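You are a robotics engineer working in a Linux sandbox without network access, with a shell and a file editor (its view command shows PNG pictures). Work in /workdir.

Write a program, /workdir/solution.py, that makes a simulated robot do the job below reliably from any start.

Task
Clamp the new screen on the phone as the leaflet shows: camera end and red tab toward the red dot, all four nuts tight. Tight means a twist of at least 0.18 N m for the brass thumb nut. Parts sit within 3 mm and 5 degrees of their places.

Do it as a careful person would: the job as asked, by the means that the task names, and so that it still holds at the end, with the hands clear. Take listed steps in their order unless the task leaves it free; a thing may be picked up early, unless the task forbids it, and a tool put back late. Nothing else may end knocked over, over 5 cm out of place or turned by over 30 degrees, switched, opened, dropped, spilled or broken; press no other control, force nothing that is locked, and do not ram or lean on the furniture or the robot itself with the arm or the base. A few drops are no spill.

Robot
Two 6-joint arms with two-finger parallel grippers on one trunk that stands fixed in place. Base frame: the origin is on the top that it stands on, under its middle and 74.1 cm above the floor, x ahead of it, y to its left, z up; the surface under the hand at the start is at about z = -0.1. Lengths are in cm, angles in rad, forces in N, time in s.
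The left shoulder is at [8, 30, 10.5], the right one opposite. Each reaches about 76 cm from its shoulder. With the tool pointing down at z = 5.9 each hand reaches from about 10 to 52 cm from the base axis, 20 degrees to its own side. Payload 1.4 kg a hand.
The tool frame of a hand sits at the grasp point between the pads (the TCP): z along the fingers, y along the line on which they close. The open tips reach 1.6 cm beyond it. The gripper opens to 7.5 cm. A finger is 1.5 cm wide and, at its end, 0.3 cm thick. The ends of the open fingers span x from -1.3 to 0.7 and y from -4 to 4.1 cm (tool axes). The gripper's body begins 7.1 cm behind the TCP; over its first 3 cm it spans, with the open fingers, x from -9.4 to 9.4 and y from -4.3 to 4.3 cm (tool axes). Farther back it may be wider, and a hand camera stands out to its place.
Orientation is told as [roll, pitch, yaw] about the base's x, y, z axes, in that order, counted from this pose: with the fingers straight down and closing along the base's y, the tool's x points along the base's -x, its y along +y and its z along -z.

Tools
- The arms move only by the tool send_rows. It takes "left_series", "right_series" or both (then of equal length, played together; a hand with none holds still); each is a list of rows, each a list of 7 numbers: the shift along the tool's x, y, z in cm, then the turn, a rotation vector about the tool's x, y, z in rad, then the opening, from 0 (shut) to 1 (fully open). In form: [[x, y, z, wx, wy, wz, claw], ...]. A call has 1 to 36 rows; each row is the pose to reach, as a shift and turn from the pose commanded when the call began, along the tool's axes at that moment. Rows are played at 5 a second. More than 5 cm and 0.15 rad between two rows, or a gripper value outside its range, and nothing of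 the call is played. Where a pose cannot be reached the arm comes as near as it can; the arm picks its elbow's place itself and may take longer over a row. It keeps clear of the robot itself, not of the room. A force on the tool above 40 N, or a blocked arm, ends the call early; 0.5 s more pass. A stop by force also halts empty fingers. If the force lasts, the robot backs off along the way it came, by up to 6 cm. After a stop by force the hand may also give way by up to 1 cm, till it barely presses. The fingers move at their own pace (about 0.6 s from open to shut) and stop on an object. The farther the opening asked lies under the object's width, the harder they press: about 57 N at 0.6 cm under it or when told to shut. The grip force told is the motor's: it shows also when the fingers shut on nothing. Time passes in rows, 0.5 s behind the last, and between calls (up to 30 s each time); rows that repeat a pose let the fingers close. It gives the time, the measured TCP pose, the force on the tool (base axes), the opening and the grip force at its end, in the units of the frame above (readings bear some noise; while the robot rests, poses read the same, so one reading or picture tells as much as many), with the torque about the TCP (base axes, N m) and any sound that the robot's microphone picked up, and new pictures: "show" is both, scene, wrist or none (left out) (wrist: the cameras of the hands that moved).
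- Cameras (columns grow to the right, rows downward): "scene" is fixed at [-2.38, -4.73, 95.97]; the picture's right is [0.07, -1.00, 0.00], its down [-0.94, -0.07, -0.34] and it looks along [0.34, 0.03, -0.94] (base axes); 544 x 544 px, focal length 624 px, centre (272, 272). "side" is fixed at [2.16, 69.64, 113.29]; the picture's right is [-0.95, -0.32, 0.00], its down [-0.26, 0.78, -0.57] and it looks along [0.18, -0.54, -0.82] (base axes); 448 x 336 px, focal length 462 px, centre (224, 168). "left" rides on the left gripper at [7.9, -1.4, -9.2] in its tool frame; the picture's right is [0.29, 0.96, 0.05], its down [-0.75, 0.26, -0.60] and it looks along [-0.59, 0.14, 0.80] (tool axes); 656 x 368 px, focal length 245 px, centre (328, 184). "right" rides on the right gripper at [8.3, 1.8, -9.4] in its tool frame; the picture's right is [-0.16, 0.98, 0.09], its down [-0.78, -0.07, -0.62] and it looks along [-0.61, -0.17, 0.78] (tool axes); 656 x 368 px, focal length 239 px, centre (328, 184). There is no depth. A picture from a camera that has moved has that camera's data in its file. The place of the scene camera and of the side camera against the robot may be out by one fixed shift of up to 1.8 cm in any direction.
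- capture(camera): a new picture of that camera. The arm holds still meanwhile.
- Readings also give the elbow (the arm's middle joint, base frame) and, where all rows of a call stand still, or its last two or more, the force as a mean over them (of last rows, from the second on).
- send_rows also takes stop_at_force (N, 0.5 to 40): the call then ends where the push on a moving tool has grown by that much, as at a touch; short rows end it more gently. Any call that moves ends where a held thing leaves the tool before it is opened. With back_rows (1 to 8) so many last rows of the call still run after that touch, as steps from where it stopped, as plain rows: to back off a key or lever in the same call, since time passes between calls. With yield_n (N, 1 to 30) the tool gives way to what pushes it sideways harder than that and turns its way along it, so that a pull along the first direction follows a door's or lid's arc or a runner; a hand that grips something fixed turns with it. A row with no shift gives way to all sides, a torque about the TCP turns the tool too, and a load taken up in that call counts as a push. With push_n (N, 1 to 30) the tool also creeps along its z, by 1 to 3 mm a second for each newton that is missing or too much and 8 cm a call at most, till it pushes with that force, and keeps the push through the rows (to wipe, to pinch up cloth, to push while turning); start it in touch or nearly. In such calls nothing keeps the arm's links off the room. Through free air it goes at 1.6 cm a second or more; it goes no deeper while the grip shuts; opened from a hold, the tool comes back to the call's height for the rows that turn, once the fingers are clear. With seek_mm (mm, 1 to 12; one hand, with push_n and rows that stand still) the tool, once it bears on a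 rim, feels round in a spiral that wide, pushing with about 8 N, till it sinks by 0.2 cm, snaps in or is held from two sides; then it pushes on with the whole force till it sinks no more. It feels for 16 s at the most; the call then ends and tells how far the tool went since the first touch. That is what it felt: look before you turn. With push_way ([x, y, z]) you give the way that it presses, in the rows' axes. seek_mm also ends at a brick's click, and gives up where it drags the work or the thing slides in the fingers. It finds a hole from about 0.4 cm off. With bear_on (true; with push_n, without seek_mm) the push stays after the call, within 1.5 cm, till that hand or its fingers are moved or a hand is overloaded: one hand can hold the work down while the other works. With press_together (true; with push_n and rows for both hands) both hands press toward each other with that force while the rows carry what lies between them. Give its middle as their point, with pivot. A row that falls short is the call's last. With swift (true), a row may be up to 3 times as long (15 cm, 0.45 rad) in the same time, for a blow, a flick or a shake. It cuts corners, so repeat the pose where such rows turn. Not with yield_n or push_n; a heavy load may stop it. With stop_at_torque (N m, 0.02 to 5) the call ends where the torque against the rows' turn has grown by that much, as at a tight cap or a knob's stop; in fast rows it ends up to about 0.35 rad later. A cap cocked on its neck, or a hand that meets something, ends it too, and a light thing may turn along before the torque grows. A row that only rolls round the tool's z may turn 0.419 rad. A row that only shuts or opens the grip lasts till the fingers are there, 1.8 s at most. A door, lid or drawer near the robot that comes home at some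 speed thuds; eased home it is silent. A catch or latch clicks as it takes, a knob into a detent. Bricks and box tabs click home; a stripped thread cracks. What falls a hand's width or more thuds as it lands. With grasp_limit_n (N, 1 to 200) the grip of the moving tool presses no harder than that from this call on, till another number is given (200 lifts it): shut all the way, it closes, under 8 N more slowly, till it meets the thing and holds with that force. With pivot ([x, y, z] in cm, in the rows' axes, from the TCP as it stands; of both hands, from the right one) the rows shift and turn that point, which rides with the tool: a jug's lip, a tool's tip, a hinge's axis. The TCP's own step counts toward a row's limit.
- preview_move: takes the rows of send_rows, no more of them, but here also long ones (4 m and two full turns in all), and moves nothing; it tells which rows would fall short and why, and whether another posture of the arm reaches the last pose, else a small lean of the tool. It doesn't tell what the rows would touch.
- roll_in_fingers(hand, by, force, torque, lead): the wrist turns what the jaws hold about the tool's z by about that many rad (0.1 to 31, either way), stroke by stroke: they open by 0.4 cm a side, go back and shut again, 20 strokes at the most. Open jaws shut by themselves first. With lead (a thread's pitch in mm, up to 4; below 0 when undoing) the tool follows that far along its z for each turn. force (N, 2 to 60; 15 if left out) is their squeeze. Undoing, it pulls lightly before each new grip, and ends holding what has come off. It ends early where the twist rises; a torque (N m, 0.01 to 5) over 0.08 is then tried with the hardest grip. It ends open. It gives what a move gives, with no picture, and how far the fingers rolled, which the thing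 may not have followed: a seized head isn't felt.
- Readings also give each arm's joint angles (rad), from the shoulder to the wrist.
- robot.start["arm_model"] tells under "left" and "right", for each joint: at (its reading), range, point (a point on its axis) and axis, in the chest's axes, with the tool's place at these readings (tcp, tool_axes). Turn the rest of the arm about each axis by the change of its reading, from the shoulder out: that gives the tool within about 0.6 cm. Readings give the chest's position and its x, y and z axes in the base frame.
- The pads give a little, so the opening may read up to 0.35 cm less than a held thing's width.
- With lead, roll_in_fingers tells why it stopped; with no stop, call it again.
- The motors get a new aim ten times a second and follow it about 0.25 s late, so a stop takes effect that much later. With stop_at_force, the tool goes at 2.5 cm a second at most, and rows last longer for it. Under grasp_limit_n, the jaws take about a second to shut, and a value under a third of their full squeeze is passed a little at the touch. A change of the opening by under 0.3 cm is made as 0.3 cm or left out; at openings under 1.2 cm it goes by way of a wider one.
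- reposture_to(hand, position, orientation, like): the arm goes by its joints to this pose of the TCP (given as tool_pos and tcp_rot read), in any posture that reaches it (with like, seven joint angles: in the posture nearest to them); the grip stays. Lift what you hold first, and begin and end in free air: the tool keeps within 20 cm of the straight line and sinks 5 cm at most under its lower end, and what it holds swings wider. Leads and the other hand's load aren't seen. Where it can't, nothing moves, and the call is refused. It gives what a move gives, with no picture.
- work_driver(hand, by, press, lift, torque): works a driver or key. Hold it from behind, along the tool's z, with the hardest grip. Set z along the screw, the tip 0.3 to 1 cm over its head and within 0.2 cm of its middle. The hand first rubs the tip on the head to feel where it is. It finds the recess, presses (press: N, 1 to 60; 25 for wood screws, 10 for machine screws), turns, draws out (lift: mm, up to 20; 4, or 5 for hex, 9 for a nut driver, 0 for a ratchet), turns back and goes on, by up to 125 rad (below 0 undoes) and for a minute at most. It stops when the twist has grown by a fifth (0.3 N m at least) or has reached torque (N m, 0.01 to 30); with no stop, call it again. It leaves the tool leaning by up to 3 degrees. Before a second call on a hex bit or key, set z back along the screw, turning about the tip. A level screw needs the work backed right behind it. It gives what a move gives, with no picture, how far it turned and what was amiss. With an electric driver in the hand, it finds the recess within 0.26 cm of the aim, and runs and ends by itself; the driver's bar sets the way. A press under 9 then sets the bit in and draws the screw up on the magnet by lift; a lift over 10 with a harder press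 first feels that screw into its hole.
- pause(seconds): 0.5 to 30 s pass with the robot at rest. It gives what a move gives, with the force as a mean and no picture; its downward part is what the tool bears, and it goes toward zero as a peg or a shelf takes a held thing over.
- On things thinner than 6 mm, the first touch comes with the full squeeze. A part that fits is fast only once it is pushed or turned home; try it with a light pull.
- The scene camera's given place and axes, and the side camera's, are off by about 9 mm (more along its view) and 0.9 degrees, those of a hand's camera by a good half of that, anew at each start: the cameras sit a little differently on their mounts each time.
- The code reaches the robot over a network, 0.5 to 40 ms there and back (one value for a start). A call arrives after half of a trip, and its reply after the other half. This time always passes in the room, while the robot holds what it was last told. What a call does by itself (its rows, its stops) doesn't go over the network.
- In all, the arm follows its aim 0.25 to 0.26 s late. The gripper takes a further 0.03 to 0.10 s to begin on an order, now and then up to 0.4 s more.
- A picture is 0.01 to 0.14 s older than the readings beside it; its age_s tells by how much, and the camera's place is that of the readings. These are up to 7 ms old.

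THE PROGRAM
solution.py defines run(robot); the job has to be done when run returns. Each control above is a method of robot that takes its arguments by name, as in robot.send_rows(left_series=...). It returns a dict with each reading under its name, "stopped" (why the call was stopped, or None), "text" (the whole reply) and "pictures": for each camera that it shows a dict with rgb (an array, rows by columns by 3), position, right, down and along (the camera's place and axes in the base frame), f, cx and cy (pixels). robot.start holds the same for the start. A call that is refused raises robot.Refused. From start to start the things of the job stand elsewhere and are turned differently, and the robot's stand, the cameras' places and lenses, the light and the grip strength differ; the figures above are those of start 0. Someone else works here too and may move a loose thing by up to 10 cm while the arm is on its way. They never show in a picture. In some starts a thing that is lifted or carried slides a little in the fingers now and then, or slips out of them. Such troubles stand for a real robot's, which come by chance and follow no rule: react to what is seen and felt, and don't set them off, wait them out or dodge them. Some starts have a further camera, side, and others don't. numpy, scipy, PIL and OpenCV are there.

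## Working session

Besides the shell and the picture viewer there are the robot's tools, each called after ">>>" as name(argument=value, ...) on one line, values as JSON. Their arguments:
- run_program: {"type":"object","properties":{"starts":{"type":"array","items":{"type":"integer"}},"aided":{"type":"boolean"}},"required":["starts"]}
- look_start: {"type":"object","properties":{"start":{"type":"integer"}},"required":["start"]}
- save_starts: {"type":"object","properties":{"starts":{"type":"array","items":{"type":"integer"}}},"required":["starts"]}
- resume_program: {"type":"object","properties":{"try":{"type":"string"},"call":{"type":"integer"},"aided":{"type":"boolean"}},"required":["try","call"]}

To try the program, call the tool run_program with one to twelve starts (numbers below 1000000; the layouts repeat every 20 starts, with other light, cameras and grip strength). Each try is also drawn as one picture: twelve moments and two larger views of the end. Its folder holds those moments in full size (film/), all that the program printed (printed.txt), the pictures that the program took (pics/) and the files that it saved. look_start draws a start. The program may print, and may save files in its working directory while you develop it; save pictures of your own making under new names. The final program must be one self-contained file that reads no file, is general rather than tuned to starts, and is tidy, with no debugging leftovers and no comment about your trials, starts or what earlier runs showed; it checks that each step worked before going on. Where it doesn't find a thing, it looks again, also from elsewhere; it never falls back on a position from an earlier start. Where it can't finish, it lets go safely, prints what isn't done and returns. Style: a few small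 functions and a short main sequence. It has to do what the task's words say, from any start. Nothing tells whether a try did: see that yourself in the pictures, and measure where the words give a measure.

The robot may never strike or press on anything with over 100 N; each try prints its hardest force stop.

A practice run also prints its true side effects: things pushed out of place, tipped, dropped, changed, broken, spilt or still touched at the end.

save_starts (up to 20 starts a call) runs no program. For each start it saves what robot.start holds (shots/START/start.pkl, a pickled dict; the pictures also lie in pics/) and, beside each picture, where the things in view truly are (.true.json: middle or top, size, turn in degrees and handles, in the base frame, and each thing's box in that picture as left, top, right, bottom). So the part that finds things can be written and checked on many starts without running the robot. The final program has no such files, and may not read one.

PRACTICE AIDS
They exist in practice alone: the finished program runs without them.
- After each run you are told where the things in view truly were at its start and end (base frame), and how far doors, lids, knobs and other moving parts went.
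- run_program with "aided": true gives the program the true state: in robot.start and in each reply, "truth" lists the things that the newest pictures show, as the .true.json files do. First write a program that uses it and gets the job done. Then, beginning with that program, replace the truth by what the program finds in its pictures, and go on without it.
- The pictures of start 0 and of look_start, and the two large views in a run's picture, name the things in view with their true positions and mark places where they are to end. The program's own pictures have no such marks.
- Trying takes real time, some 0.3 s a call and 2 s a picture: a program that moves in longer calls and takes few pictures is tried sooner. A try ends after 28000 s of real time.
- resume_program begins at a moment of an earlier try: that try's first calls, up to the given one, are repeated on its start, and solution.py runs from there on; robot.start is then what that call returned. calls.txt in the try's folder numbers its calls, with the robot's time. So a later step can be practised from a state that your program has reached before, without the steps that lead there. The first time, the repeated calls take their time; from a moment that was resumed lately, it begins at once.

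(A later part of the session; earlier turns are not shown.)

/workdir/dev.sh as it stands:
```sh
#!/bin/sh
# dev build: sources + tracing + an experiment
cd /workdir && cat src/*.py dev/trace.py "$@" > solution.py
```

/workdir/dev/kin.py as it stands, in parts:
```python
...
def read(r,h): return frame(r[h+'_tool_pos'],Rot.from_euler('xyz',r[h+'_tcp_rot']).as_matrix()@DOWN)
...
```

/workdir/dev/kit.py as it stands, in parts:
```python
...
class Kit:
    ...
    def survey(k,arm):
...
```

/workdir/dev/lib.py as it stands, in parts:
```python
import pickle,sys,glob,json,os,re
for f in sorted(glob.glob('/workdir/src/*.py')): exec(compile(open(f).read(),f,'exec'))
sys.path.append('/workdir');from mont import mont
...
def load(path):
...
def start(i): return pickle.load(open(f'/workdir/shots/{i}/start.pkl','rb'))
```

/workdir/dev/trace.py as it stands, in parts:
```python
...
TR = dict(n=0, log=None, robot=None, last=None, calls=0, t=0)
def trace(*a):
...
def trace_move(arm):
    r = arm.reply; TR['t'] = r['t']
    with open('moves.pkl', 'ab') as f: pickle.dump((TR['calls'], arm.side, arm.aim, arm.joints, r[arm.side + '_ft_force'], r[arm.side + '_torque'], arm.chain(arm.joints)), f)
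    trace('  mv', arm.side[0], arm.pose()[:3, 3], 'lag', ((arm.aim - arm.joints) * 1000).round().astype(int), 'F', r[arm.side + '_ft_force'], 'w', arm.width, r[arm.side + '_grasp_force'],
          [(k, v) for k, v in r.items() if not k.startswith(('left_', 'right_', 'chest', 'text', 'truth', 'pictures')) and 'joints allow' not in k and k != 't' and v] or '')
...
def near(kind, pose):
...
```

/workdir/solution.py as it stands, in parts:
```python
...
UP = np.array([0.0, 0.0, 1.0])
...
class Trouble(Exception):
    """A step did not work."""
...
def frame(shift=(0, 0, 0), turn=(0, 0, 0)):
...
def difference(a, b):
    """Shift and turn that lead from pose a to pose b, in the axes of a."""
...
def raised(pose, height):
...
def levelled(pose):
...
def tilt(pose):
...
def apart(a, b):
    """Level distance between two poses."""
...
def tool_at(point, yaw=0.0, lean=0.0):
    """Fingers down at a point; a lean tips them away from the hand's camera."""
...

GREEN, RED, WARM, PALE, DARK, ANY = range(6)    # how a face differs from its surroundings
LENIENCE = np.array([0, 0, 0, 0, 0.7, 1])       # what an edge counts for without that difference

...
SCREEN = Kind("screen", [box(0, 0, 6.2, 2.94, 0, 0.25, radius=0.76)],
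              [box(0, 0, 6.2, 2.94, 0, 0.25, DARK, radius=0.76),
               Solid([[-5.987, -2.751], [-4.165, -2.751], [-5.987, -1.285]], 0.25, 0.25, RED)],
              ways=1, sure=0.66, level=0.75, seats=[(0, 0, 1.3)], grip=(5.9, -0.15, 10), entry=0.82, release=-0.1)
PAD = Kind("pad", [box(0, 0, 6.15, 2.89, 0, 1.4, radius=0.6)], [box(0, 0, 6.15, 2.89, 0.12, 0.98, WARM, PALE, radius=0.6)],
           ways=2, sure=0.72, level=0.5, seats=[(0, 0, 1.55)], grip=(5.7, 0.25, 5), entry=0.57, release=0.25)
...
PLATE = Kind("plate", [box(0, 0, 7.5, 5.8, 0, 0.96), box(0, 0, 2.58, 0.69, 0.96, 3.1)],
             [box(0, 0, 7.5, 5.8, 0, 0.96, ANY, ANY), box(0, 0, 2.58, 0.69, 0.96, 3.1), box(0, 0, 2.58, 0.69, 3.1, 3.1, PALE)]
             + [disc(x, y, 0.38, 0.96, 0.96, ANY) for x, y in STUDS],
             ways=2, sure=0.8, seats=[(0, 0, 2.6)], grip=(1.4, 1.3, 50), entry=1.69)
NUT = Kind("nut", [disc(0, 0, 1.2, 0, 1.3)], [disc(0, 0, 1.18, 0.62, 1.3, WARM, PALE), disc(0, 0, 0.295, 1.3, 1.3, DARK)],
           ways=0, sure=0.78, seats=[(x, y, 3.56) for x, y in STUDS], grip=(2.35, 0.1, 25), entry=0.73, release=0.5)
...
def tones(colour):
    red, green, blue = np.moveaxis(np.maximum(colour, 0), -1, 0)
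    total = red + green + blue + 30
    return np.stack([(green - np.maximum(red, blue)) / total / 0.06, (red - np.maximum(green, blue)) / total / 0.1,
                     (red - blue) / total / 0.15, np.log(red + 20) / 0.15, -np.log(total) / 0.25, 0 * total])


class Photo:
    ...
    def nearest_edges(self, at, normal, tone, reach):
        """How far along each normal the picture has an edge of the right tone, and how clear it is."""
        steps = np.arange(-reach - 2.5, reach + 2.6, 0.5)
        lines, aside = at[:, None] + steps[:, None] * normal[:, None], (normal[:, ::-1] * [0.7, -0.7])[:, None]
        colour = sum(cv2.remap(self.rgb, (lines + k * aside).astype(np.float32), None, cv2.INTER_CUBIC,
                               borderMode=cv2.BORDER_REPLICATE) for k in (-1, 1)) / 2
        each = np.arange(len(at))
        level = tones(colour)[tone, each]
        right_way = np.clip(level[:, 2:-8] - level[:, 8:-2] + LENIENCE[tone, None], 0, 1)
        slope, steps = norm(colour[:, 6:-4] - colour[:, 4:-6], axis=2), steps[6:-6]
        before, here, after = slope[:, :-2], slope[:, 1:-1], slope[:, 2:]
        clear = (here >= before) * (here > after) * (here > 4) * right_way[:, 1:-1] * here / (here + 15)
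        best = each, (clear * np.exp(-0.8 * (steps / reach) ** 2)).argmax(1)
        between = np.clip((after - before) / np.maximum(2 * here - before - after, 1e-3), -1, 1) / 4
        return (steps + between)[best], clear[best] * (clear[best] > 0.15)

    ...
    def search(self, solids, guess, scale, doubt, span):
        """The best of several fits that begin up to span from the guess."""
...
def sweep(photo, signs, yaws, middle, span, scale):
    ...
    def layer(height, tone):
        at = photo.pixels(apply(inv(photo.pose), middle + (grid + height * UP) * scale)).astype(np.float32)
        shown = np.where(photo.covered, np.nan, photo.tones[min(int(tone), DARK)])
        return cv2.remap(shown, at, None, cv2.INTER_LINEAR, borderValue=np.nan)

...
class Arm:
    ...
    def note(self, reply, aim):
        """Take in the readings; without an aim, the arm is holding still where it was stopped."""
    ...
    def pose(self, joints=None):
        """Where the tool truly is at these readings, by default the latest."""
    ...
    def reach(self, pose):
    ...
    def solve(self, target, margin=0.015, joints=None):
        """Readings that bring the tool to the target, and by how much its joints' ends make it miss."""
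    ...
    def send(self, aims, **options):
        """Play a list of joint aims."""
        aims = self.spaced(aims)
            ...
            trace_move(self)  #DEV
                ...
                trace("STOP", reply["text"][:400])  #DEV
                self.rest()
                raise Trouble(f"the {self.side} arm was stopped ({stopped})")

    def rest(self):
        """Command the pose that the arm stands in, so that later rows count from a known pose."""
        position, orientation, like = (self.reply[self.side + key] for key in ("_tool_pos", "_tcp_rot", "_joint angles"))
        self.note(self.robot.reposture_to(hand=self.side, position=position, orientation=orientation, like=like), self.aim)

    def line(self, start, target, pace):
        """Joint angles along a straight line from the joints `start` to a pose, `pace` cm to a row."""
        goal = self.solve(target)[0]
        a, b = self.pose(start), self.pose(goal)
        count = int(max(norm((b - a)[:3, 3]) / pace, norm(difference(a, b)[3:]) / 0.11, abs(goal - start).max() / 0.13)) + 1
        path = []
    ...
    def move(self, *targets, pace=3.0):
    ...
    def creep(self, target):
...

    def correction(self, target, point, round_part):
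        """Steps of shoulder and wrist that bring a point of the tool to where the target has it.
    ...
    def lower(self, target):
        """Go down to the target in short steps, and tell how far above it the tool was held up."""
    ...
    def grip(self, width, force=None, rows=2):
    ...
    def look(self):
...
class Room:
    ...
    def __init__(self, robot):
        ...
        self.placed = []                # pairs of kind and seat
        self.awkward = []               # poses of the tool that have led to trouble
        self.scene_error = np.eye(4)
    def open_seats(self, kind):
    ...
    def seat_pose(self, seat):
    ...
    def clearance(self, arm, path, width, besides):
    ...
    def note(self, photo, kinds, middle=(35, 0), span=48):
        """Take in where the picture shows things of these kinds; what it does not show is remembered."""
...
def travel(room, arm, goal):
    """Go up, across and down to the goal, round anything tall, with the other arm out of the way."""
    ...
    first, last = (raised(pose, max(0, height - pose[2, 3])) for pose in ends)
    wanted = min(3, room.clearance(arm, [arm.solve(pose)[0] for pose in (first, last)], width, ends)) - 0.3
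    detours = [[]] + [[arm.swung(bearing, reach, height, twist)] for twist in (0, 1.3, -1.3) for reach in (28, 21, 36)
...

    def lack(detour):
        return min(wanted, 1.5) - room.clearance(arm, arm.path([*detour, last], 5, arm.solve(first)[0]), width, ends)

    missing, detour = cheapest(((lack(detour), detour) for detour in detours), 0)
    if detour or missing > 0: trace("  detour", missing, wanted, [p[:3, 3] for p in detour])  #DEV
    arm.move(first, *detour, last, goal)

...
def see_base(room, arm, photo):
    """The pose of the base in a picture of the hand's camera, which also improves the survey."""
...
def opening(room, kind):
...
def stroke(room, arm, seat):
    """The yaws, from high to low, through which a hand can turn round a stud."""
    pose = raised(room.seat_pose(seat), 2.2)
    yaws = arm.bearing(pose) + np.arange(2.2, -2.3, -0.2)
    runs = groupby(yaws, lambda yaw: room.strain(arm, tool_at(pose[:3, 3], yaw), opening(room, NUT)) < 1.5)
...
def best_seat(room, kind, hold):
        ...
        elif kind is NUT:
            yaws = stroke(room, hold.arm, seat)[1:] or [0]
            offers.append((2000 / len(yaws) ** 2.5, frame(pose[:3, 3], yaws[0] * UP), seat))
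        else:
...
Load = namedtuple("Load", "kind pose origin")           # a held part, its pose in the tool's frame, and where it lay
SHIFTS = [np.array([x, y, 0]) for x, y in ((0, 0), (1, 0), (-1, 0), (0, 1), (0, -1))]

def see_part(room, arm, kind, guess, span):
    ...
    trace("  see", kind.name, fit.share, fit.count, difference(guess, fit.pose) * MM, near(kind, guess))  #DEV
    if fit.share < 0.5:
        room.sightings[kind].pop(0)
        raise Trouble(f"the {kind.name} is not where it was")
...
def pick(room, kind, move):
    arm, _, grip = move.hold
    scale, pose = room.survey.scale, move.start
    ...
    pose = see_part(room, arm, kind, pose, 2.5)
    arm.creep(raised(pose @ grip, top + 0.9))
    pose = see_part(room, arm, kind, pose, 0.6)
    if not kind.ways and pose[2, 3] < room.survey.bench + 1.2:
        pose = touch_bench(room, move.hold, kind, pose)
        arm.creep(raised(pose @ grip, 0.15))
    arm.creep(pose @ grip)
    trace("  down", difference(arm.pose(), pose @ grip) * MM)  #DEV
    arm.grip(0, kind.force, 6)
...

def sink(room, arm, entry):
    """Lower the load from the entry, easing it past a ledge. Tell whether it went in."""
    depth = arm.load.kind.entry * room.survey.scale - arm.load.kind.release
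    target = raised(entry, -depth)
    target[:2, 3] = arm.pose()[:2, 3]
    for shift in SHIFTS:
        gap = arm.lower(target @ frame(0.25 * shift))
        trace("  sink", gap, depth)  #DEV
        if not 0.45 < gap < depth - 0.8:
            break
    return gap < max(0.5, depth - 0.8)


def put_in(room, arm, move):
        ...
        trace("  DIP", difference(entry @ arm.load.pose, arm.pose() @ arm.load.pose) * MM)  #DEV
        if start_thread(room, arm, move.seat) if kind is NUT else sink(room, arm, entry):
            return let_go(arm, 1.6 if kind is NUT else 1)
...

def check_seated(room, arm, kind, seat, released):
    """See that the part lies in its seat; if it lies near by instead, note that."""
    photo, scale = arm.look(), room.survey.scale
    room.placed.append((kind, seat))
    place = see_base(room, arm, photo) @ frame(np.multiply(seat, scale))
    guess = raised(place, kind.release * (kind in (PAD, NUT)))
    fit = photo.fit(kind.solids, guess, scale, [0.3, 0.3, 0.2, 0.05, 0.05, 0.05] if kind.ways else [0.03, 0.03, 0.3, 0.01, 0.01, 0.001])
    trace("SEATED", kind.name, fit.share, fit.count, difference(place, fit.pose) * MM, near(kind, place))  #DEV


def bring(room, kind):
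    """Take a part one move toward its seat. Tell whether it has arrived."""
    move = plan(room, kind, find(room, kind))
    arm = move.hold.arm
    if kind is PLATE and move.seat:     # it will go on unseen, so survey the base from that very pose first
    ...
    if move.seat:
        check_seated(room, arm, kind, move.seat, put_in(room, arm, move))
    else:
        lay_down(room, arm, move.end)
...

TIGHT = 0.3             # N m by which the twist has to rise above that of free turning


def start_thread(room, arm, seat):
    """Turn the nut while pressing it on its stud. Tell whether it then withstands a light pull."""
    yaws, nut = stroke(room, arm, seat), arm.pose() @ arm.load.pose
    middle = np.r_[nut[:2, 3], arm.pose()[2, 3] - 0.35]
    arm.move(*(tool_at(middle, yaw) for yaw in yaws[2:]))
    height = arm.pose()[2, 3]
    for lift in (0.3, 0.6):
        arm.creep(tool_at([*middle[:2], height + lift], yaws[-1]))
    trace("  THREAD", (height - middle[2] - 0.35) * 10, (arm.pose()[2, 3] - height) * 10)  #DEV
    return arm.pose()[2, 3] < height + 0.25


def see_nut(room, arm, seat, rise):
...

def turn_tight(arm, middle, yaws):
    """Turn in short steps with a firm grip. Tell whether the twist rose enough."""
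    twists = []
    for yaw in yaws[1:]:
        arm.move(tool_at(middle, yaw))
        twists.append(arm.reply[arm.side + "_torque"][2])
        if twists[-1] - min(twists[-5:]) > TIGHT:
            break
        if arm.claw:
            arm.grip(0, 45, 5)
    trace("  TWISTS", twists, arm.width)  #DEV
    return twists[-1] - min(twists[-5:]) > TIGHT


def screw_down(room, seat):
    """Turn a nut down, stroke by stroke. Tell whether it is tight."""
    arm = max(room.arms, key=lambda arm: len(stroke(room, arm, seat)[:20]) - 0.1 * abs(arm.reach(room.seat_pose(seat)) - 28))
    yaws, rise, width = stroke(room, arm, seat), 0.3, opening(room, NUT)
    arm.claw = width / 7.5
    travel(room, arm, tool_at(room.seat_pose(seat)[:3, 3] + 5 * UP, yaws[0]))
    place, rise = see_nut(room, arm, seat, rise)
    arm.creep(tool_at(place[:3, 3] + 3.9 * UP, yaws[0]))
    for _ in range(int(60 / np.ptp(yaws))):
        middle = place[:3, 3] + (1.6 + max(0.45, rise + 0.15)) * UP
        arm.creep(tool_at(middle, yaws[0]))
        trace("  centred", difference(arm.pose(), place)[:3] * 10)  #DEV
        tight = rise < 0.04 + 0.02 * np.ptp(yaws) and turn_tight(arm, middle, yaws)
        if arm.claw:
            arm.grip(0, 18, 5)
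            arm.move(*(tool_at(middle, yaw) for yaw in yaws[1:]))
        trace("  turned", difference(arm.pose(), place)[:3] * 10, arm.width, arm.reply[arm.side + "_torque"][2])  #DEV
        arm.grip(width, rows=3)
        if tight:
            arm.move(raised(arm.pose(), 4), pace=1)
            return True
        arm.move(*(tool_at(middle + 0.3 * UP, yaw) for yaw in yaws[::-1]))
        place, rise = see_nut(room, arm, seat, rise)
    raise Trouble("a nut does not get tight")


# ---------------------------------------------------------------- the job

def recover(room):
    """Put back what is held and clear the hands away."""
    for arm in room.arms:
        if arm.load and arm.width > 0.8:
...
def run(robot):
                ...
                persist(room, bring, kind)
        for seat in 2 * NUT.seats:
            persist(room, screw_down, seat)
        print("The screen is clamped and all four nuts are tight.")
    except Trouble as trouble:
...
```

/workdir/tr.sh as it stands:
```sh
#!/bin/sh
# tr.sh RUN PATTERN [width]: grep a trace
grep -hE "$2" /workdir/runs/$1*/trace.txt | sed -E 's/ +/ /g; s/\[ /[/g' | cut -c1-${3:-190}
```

```bash
cd /workdir && cat > ed.py <<'EOF'
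import glob
def sub(a, b):
    hits=[p for p in sorted(glob.glob('/workdir/src/*.py')) if a in open(p).read()]
    assert len(hits)==1 and open(hits[0]).read().count(a)==1,(hits,a)
    s=open(hits[0]).read();open(hits[0],'w').write(s.replace(a,b))
def fn(name, text):
    """replace a whole def (top level or method) by text"""
    import re
    for p in sorted(glob.glob('/workdir/src/*.py')):
        s=open(p).read();m=re.search(r'^( *)def '+name+r'\(.*\n(?:\1 +.*\n|\n(?=\1 ))*',s,re.M)
        if m: open(p,'w').write(s[:m.start()]+text.lstrip('\n')+(s[m.end():] if text else s[m.end():].lstrip('\n')));return
    raise KeyError(name)
EOF
python3 - <<'EOF'
from ed import *
sub('''GREEN, RED, WARM, PALE, DARK, ANY = range(6)    # how a face differs from its surroundings
LENIENCE = np.array([0, 0, 0, 0, 0.7, 1])       # what an edge counts for without that difference''','''GREEN, RED, WARM, PALE, DARK, GLOSSY, ANY = range(7)    # how a face differs from its surroundings
LENIENCE = np.array([0, 0, 0, 0, 0.7, 0.7, 1])          # what an edge counts for without that difference
GLARE = np.array([0, 0, 0, 0, 0, 0.6, 1])               # and with the opposite one''')
sub('''np.log(red + 20) / 0.15, -np.log(total) / 0.25, 0 * total])''','''np.log(red + 20) / 0.15] + 3 * [-np.log(total) / 0.25])''')
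sub('LENIENCE[tone, None], 0, 1)','LENIENCE[tone, None], GLARE[tone, None], 1)')
sub('photo.tones[min(int(tone), DARK)]','photo.tones[int(tone)]')
sub('0, 0.25, DARK, radius=0.76)','0, 0.25, GLOSSY, radius=0.76)')
sub('1.18, 0.62, 1.3, WARM','1.18, 0.53, 1.3, WARM')
sub('2.89, 0, 1.4, radius=0.6)','2.89, 0, 1.1, radius=0.6)')
sub('''                self.rest()
''','')
fn('rest','''
    def rest(self):
        """Command the pose that the arm stands in: after any stop, rows count from a known pose only then."""
        self.note(self.robot.pause(seconds=1), None)
        position, orientation, like = (self.reply[self.side + key] for key in ("_tool_pos", "_tcp_rot", "_joint angles"))
        self.note(self.robot.reposture_to(hand=self.side, position=position, orientation=orientation, like=like), self.aim)
''')
sub('''    def correction(self''','''    def settle(self, target):
        for _ in range(3):
            self.creep(target)
            if norm((self.pose() - target)[:3, 3]) < 0.18:
                break

    def correction(self''')
sub('''        self.awkward = [] ''','''        self.turned = {}                # how far the nut in a seat has been turned
        self.awkward = [] ''')
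fn('lack','''
    def lack(detour):
        path = arm.path([*detour, last], 5, arm.solve(first)[0])
        inside = min(arm.reach(first), arm.reach(last), 19) - 1 - min(arm.reach(arm.pose(joints)) for joints in path)
        return max(inside / 4, wanted - room.clearance(arm, path, width, ends))
''')
sub('wanted = min(3, room','wanted = min(1.8, room')
sub('''    arm.creep(raised(pose @ grip, top + 0.9))
''','''    arm.creep(raised(pose @ grip, top + 1 + max(lean, 0)))
''')
sub('arm, _, grip = move.hold','arm, lean, grip = move.hold')
sub('''        arm.creep(raised(pose @ grip, 0.15))
    arm.creep(pose @ grip)
''','''        arm.creep(raised(pose @ grip, 0.15))
    arm.settle(pose @ grip)
''')
sub('''    if fit.share < 0.5:
        room.sightings''','''    if fit.share < 0.42:
        room.sightings''')
fn('sink','''
def sink(room, arm, entry):
    """Lower the load from the entry, easing it past a ledge. Tell whether it went in."""
    depth = arm.load.kind.entry * room.survey.scale - arm.load.kind.release
    target = raised(entry, -depth)
    target[:2, 3] = arm.pose()[:2, 3]
    for shift in SHIFTS:
        gap = arm.lower(target @ frame(0.28 * shift))
        trace("  sink", gap, depth)  #DEV
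        if not 0.42 < gap < depth - 0.8:
            break
    return gap < max(0.6, depth - 0.8)
''')
sub('((0, 0), (1, 0), (-1, 0), (0, 1), (0, -1))]','((0, 0), (1, 0), (-1, 0), (0, 1), (0, -1), (1, 1), (-1, -1), (1, -1), (-1, 1))]')
sub('''    for shift in SHIFTS:
        arm.poise''','''    for shift in SHIFTS[:9 if kind is PLATE else 5]:
        arm.poise''')
fn('check_seated','''
def check_seated(room, arm, kind, seat, released):
    """See that a part lies in its seat; if it still lies where it was released, it counts as loose again."""
    photo, scale = arm.look(), room.survey.scale
    place = see_base(room, arm, photo) @ frame(np.multiply(seat, scale))
    doubt = [0.3, 0.3, 0.2, 0.05, 0.05, 0.05] if kind.ways else [0.05, 0.05, 0.3, 0.01, 0.01, 0.001]
    fit = max((photo.fit(kind.solids, guess, scale, doubt) for guess in (place, released)), key=lambda fit: fit.count)
    trace("SEATED", kind.name, fit.share, fit.count, difference(place, fit.pose)[:3] * 10, tilt(fit.pose), near(kind, place))  #DEV
    high = (fit.pose - place)[2, 3] > (0.35 if kind.ways else 1.2)
    if fit.share < 0.2 or high or apart(place, fit.pose) > 0.3 or tilt(fit.pose) > 0.05:
        room.placed.remove((kind, seat))
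        room.sightings[kind].insert(0, (1, levelled(fit.pose)))
        raise Trouble(f"the {kind.name} does not lie in its seat")
''')
sub('''        check_seated(room, arm, kind, move.seat, put_in(room, arm, move))
''','''        released = put_in(room, arm, move)
        room.placed.append((kind, move.seat))
        check_seated(room, arm, kind, move.seat, released)
''')
sub('''TIGHT = 0.3 ''','''LEAD = 0.1 / (2 * np.pi)        # cm that a nut sinks for each rad
TIGHT = 0.3         ''')
fn('start_thread','''
def start_thread(room, arm, seat):
    """Turn the nut while pressing it on its stud. Tell whether it then withstands a light pull."""
    yaws, nut = stroke(room, arm, seat)[2:], arm.pose() @ arm.load.pose
    middle = np.r_[nut[:2, 3], arm.pose()[2, 3] - 0.35]
    arm.move(*(tool_at(middle, yaw) for yaw in yaws))
    height, room.turned[seat] = arm.pose()[2, 3], np.ptp(yaws)
    for lift in (0.3, 0.6, 0.6):
        arm.creep(tool_at([*middle[:2], height + lift], yaws[-1]))
    trace("  THREAD", (height - middle[2] - 0.35) * 10, (arm.pose()[2, 3] - height) * 10, arm.width)  #DEV
    return arm.pose()[2, 3] < height + 0.15
''')
fn('see_nut','')
fn('screw_down','''
def screw_down(room, seat):
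    """Turn a nut down, stroke by stroke: briskly while it must be loose, and then by feel until it is tight."""
    if seat in room.open_seats(NUT):
        return bring(room, NUT) and False
    place, width = room.seat_pose(seat), opening(room, NUT)
    arm = max(room.arms, key=lambda arm: len(stroke(room, arm, seat)[:28]) - 0.1 * abs(arm.reach(place) - 28))
    yaws, thread, arm.claw = stroke(room, arm, seat), (NUT.entry * room.survey.scale - 0.06) / LEAD, width / 7.5
    travel(room, arm, tool_at(place[:3, 3] + 5.5 * UP, yaws[0]))
    check_seated(room, arm, NUT, seat, raised(place, NUT.release))
    arm.settle(tool_at(room.seat_pose(seat)[:3, 3] + 4.2 * UP, yaws[0]))
    while room.turned[seat] < thread + 25:
        to_go = thread - room.turned[seat]
        place = see_base(room, arm, arm.look()) @ frame(np.multiply(seat, room.survey.scale))
        middle = place[:3, 3] + (1.6 + max(0.5, to_go * LEAD + 0.15)) * UP
        trace("  NUT", to_go, difference(arm.pose(), place)[:3] * 10, near(NUT, place))  #DEV
        arm.settle(tool_at(middle, yaws[0]))
        trace("  centred", difference(arm.pose(), place)[:3] * 10)  #DEV
        room.turned[seat] += np.ptp(yaws)
        if to_go > np.ptp(yaws) + 3:
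            arm.grip(0, 18, 5)
            arm.move(*(tool_at(middle, yaw) for yaw in yaws[1:]))
        elif turn_tight(arm, middle, yaws):
            arm.grip(width, rows=3)
            arm.move(raised(arm.pose(), 4), pace=1)
            return True
        trace("  turned", difference(arm.pose(), place)[:3] * 10, arm.width, arm.reply[arm.side + "_torque"][2])  #DEV
        arm.grip(width, rows=3)
        arm.move(*(tool_at(middle + 0.3 * UP, yaw) for yaw in yaws[::-1]))
    raise Trouble("a nut does not get tight")
''')
fn('turn_tight','''
def turn_tight(arm, middle, yaws):
    """Turn in short steps, the first with open fingers to learn the friction. Tell whether the twist rose enough."""
    twists = []
    for yaw in yaws[1:]:
        arm.move(tool_at(middle, yaw))
        twists.append(arm.reply[arm.side + "_torque"][2])
        if twists[-1] > max(np.median(twists[:1] + twists[:-4]), 0.08) + TIGHT:
            trace("  TWISTS", len(twists), twists[-7:], arm.width)  #DEV
            return True
        if arm.claw:
            arm.grip(0, 45, 5)
    trace("  twists", min(twists), np.median(twists), max(twists), arm.width)  #DEV
    return False
''')
sub('np.arange(2.2, -2.3, -0.2)','np.arange(2.2, -2.3, -0.13)')
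sub('''seat)[1:] or [0]
            offers.append((2000 /''','''seat)[2:] or [0]
            offers.append((5000 /''')
sub('''[3:]) / 0.11, abs(goal - start).max() / 0.13)) + 1''','''[3:]) / 0.135, abs(goal - start).max() / 0.18)) + 1''')
sub('''        for seat in 2 * NUT.seats:
''','''        for seat in 2 * NUT.seats:
            if TR.get("skip"): break  #DEV
''')
EOF
python3 - <<'EOF'
s=open('/workdir/dev/trace.py').read()
s=s.replace("TR['t'] = r['t']\n","TR['t'] = r['t']\n    if TR['t'] > TR.get('cap', 2600): raise SystemError('dev time cap')\n")
open('/workdir/dev/trace.py','w').write(s)
EOF
echo "TR.update(skip=True, cap=1100)" > dev/skip.py; ./dev.sh dev/skip.py; python3 -c "exec(open('solution.py').read())"; python3 dev/p1.py 17
```

```text
17 14s [[33, 33], [33, 33], [11, 10], [33, 33]] nu26R r36/0.1>[28.0, -12.0]r28/-0.1 | nu22L r47/-1.0>r29/0.5
```

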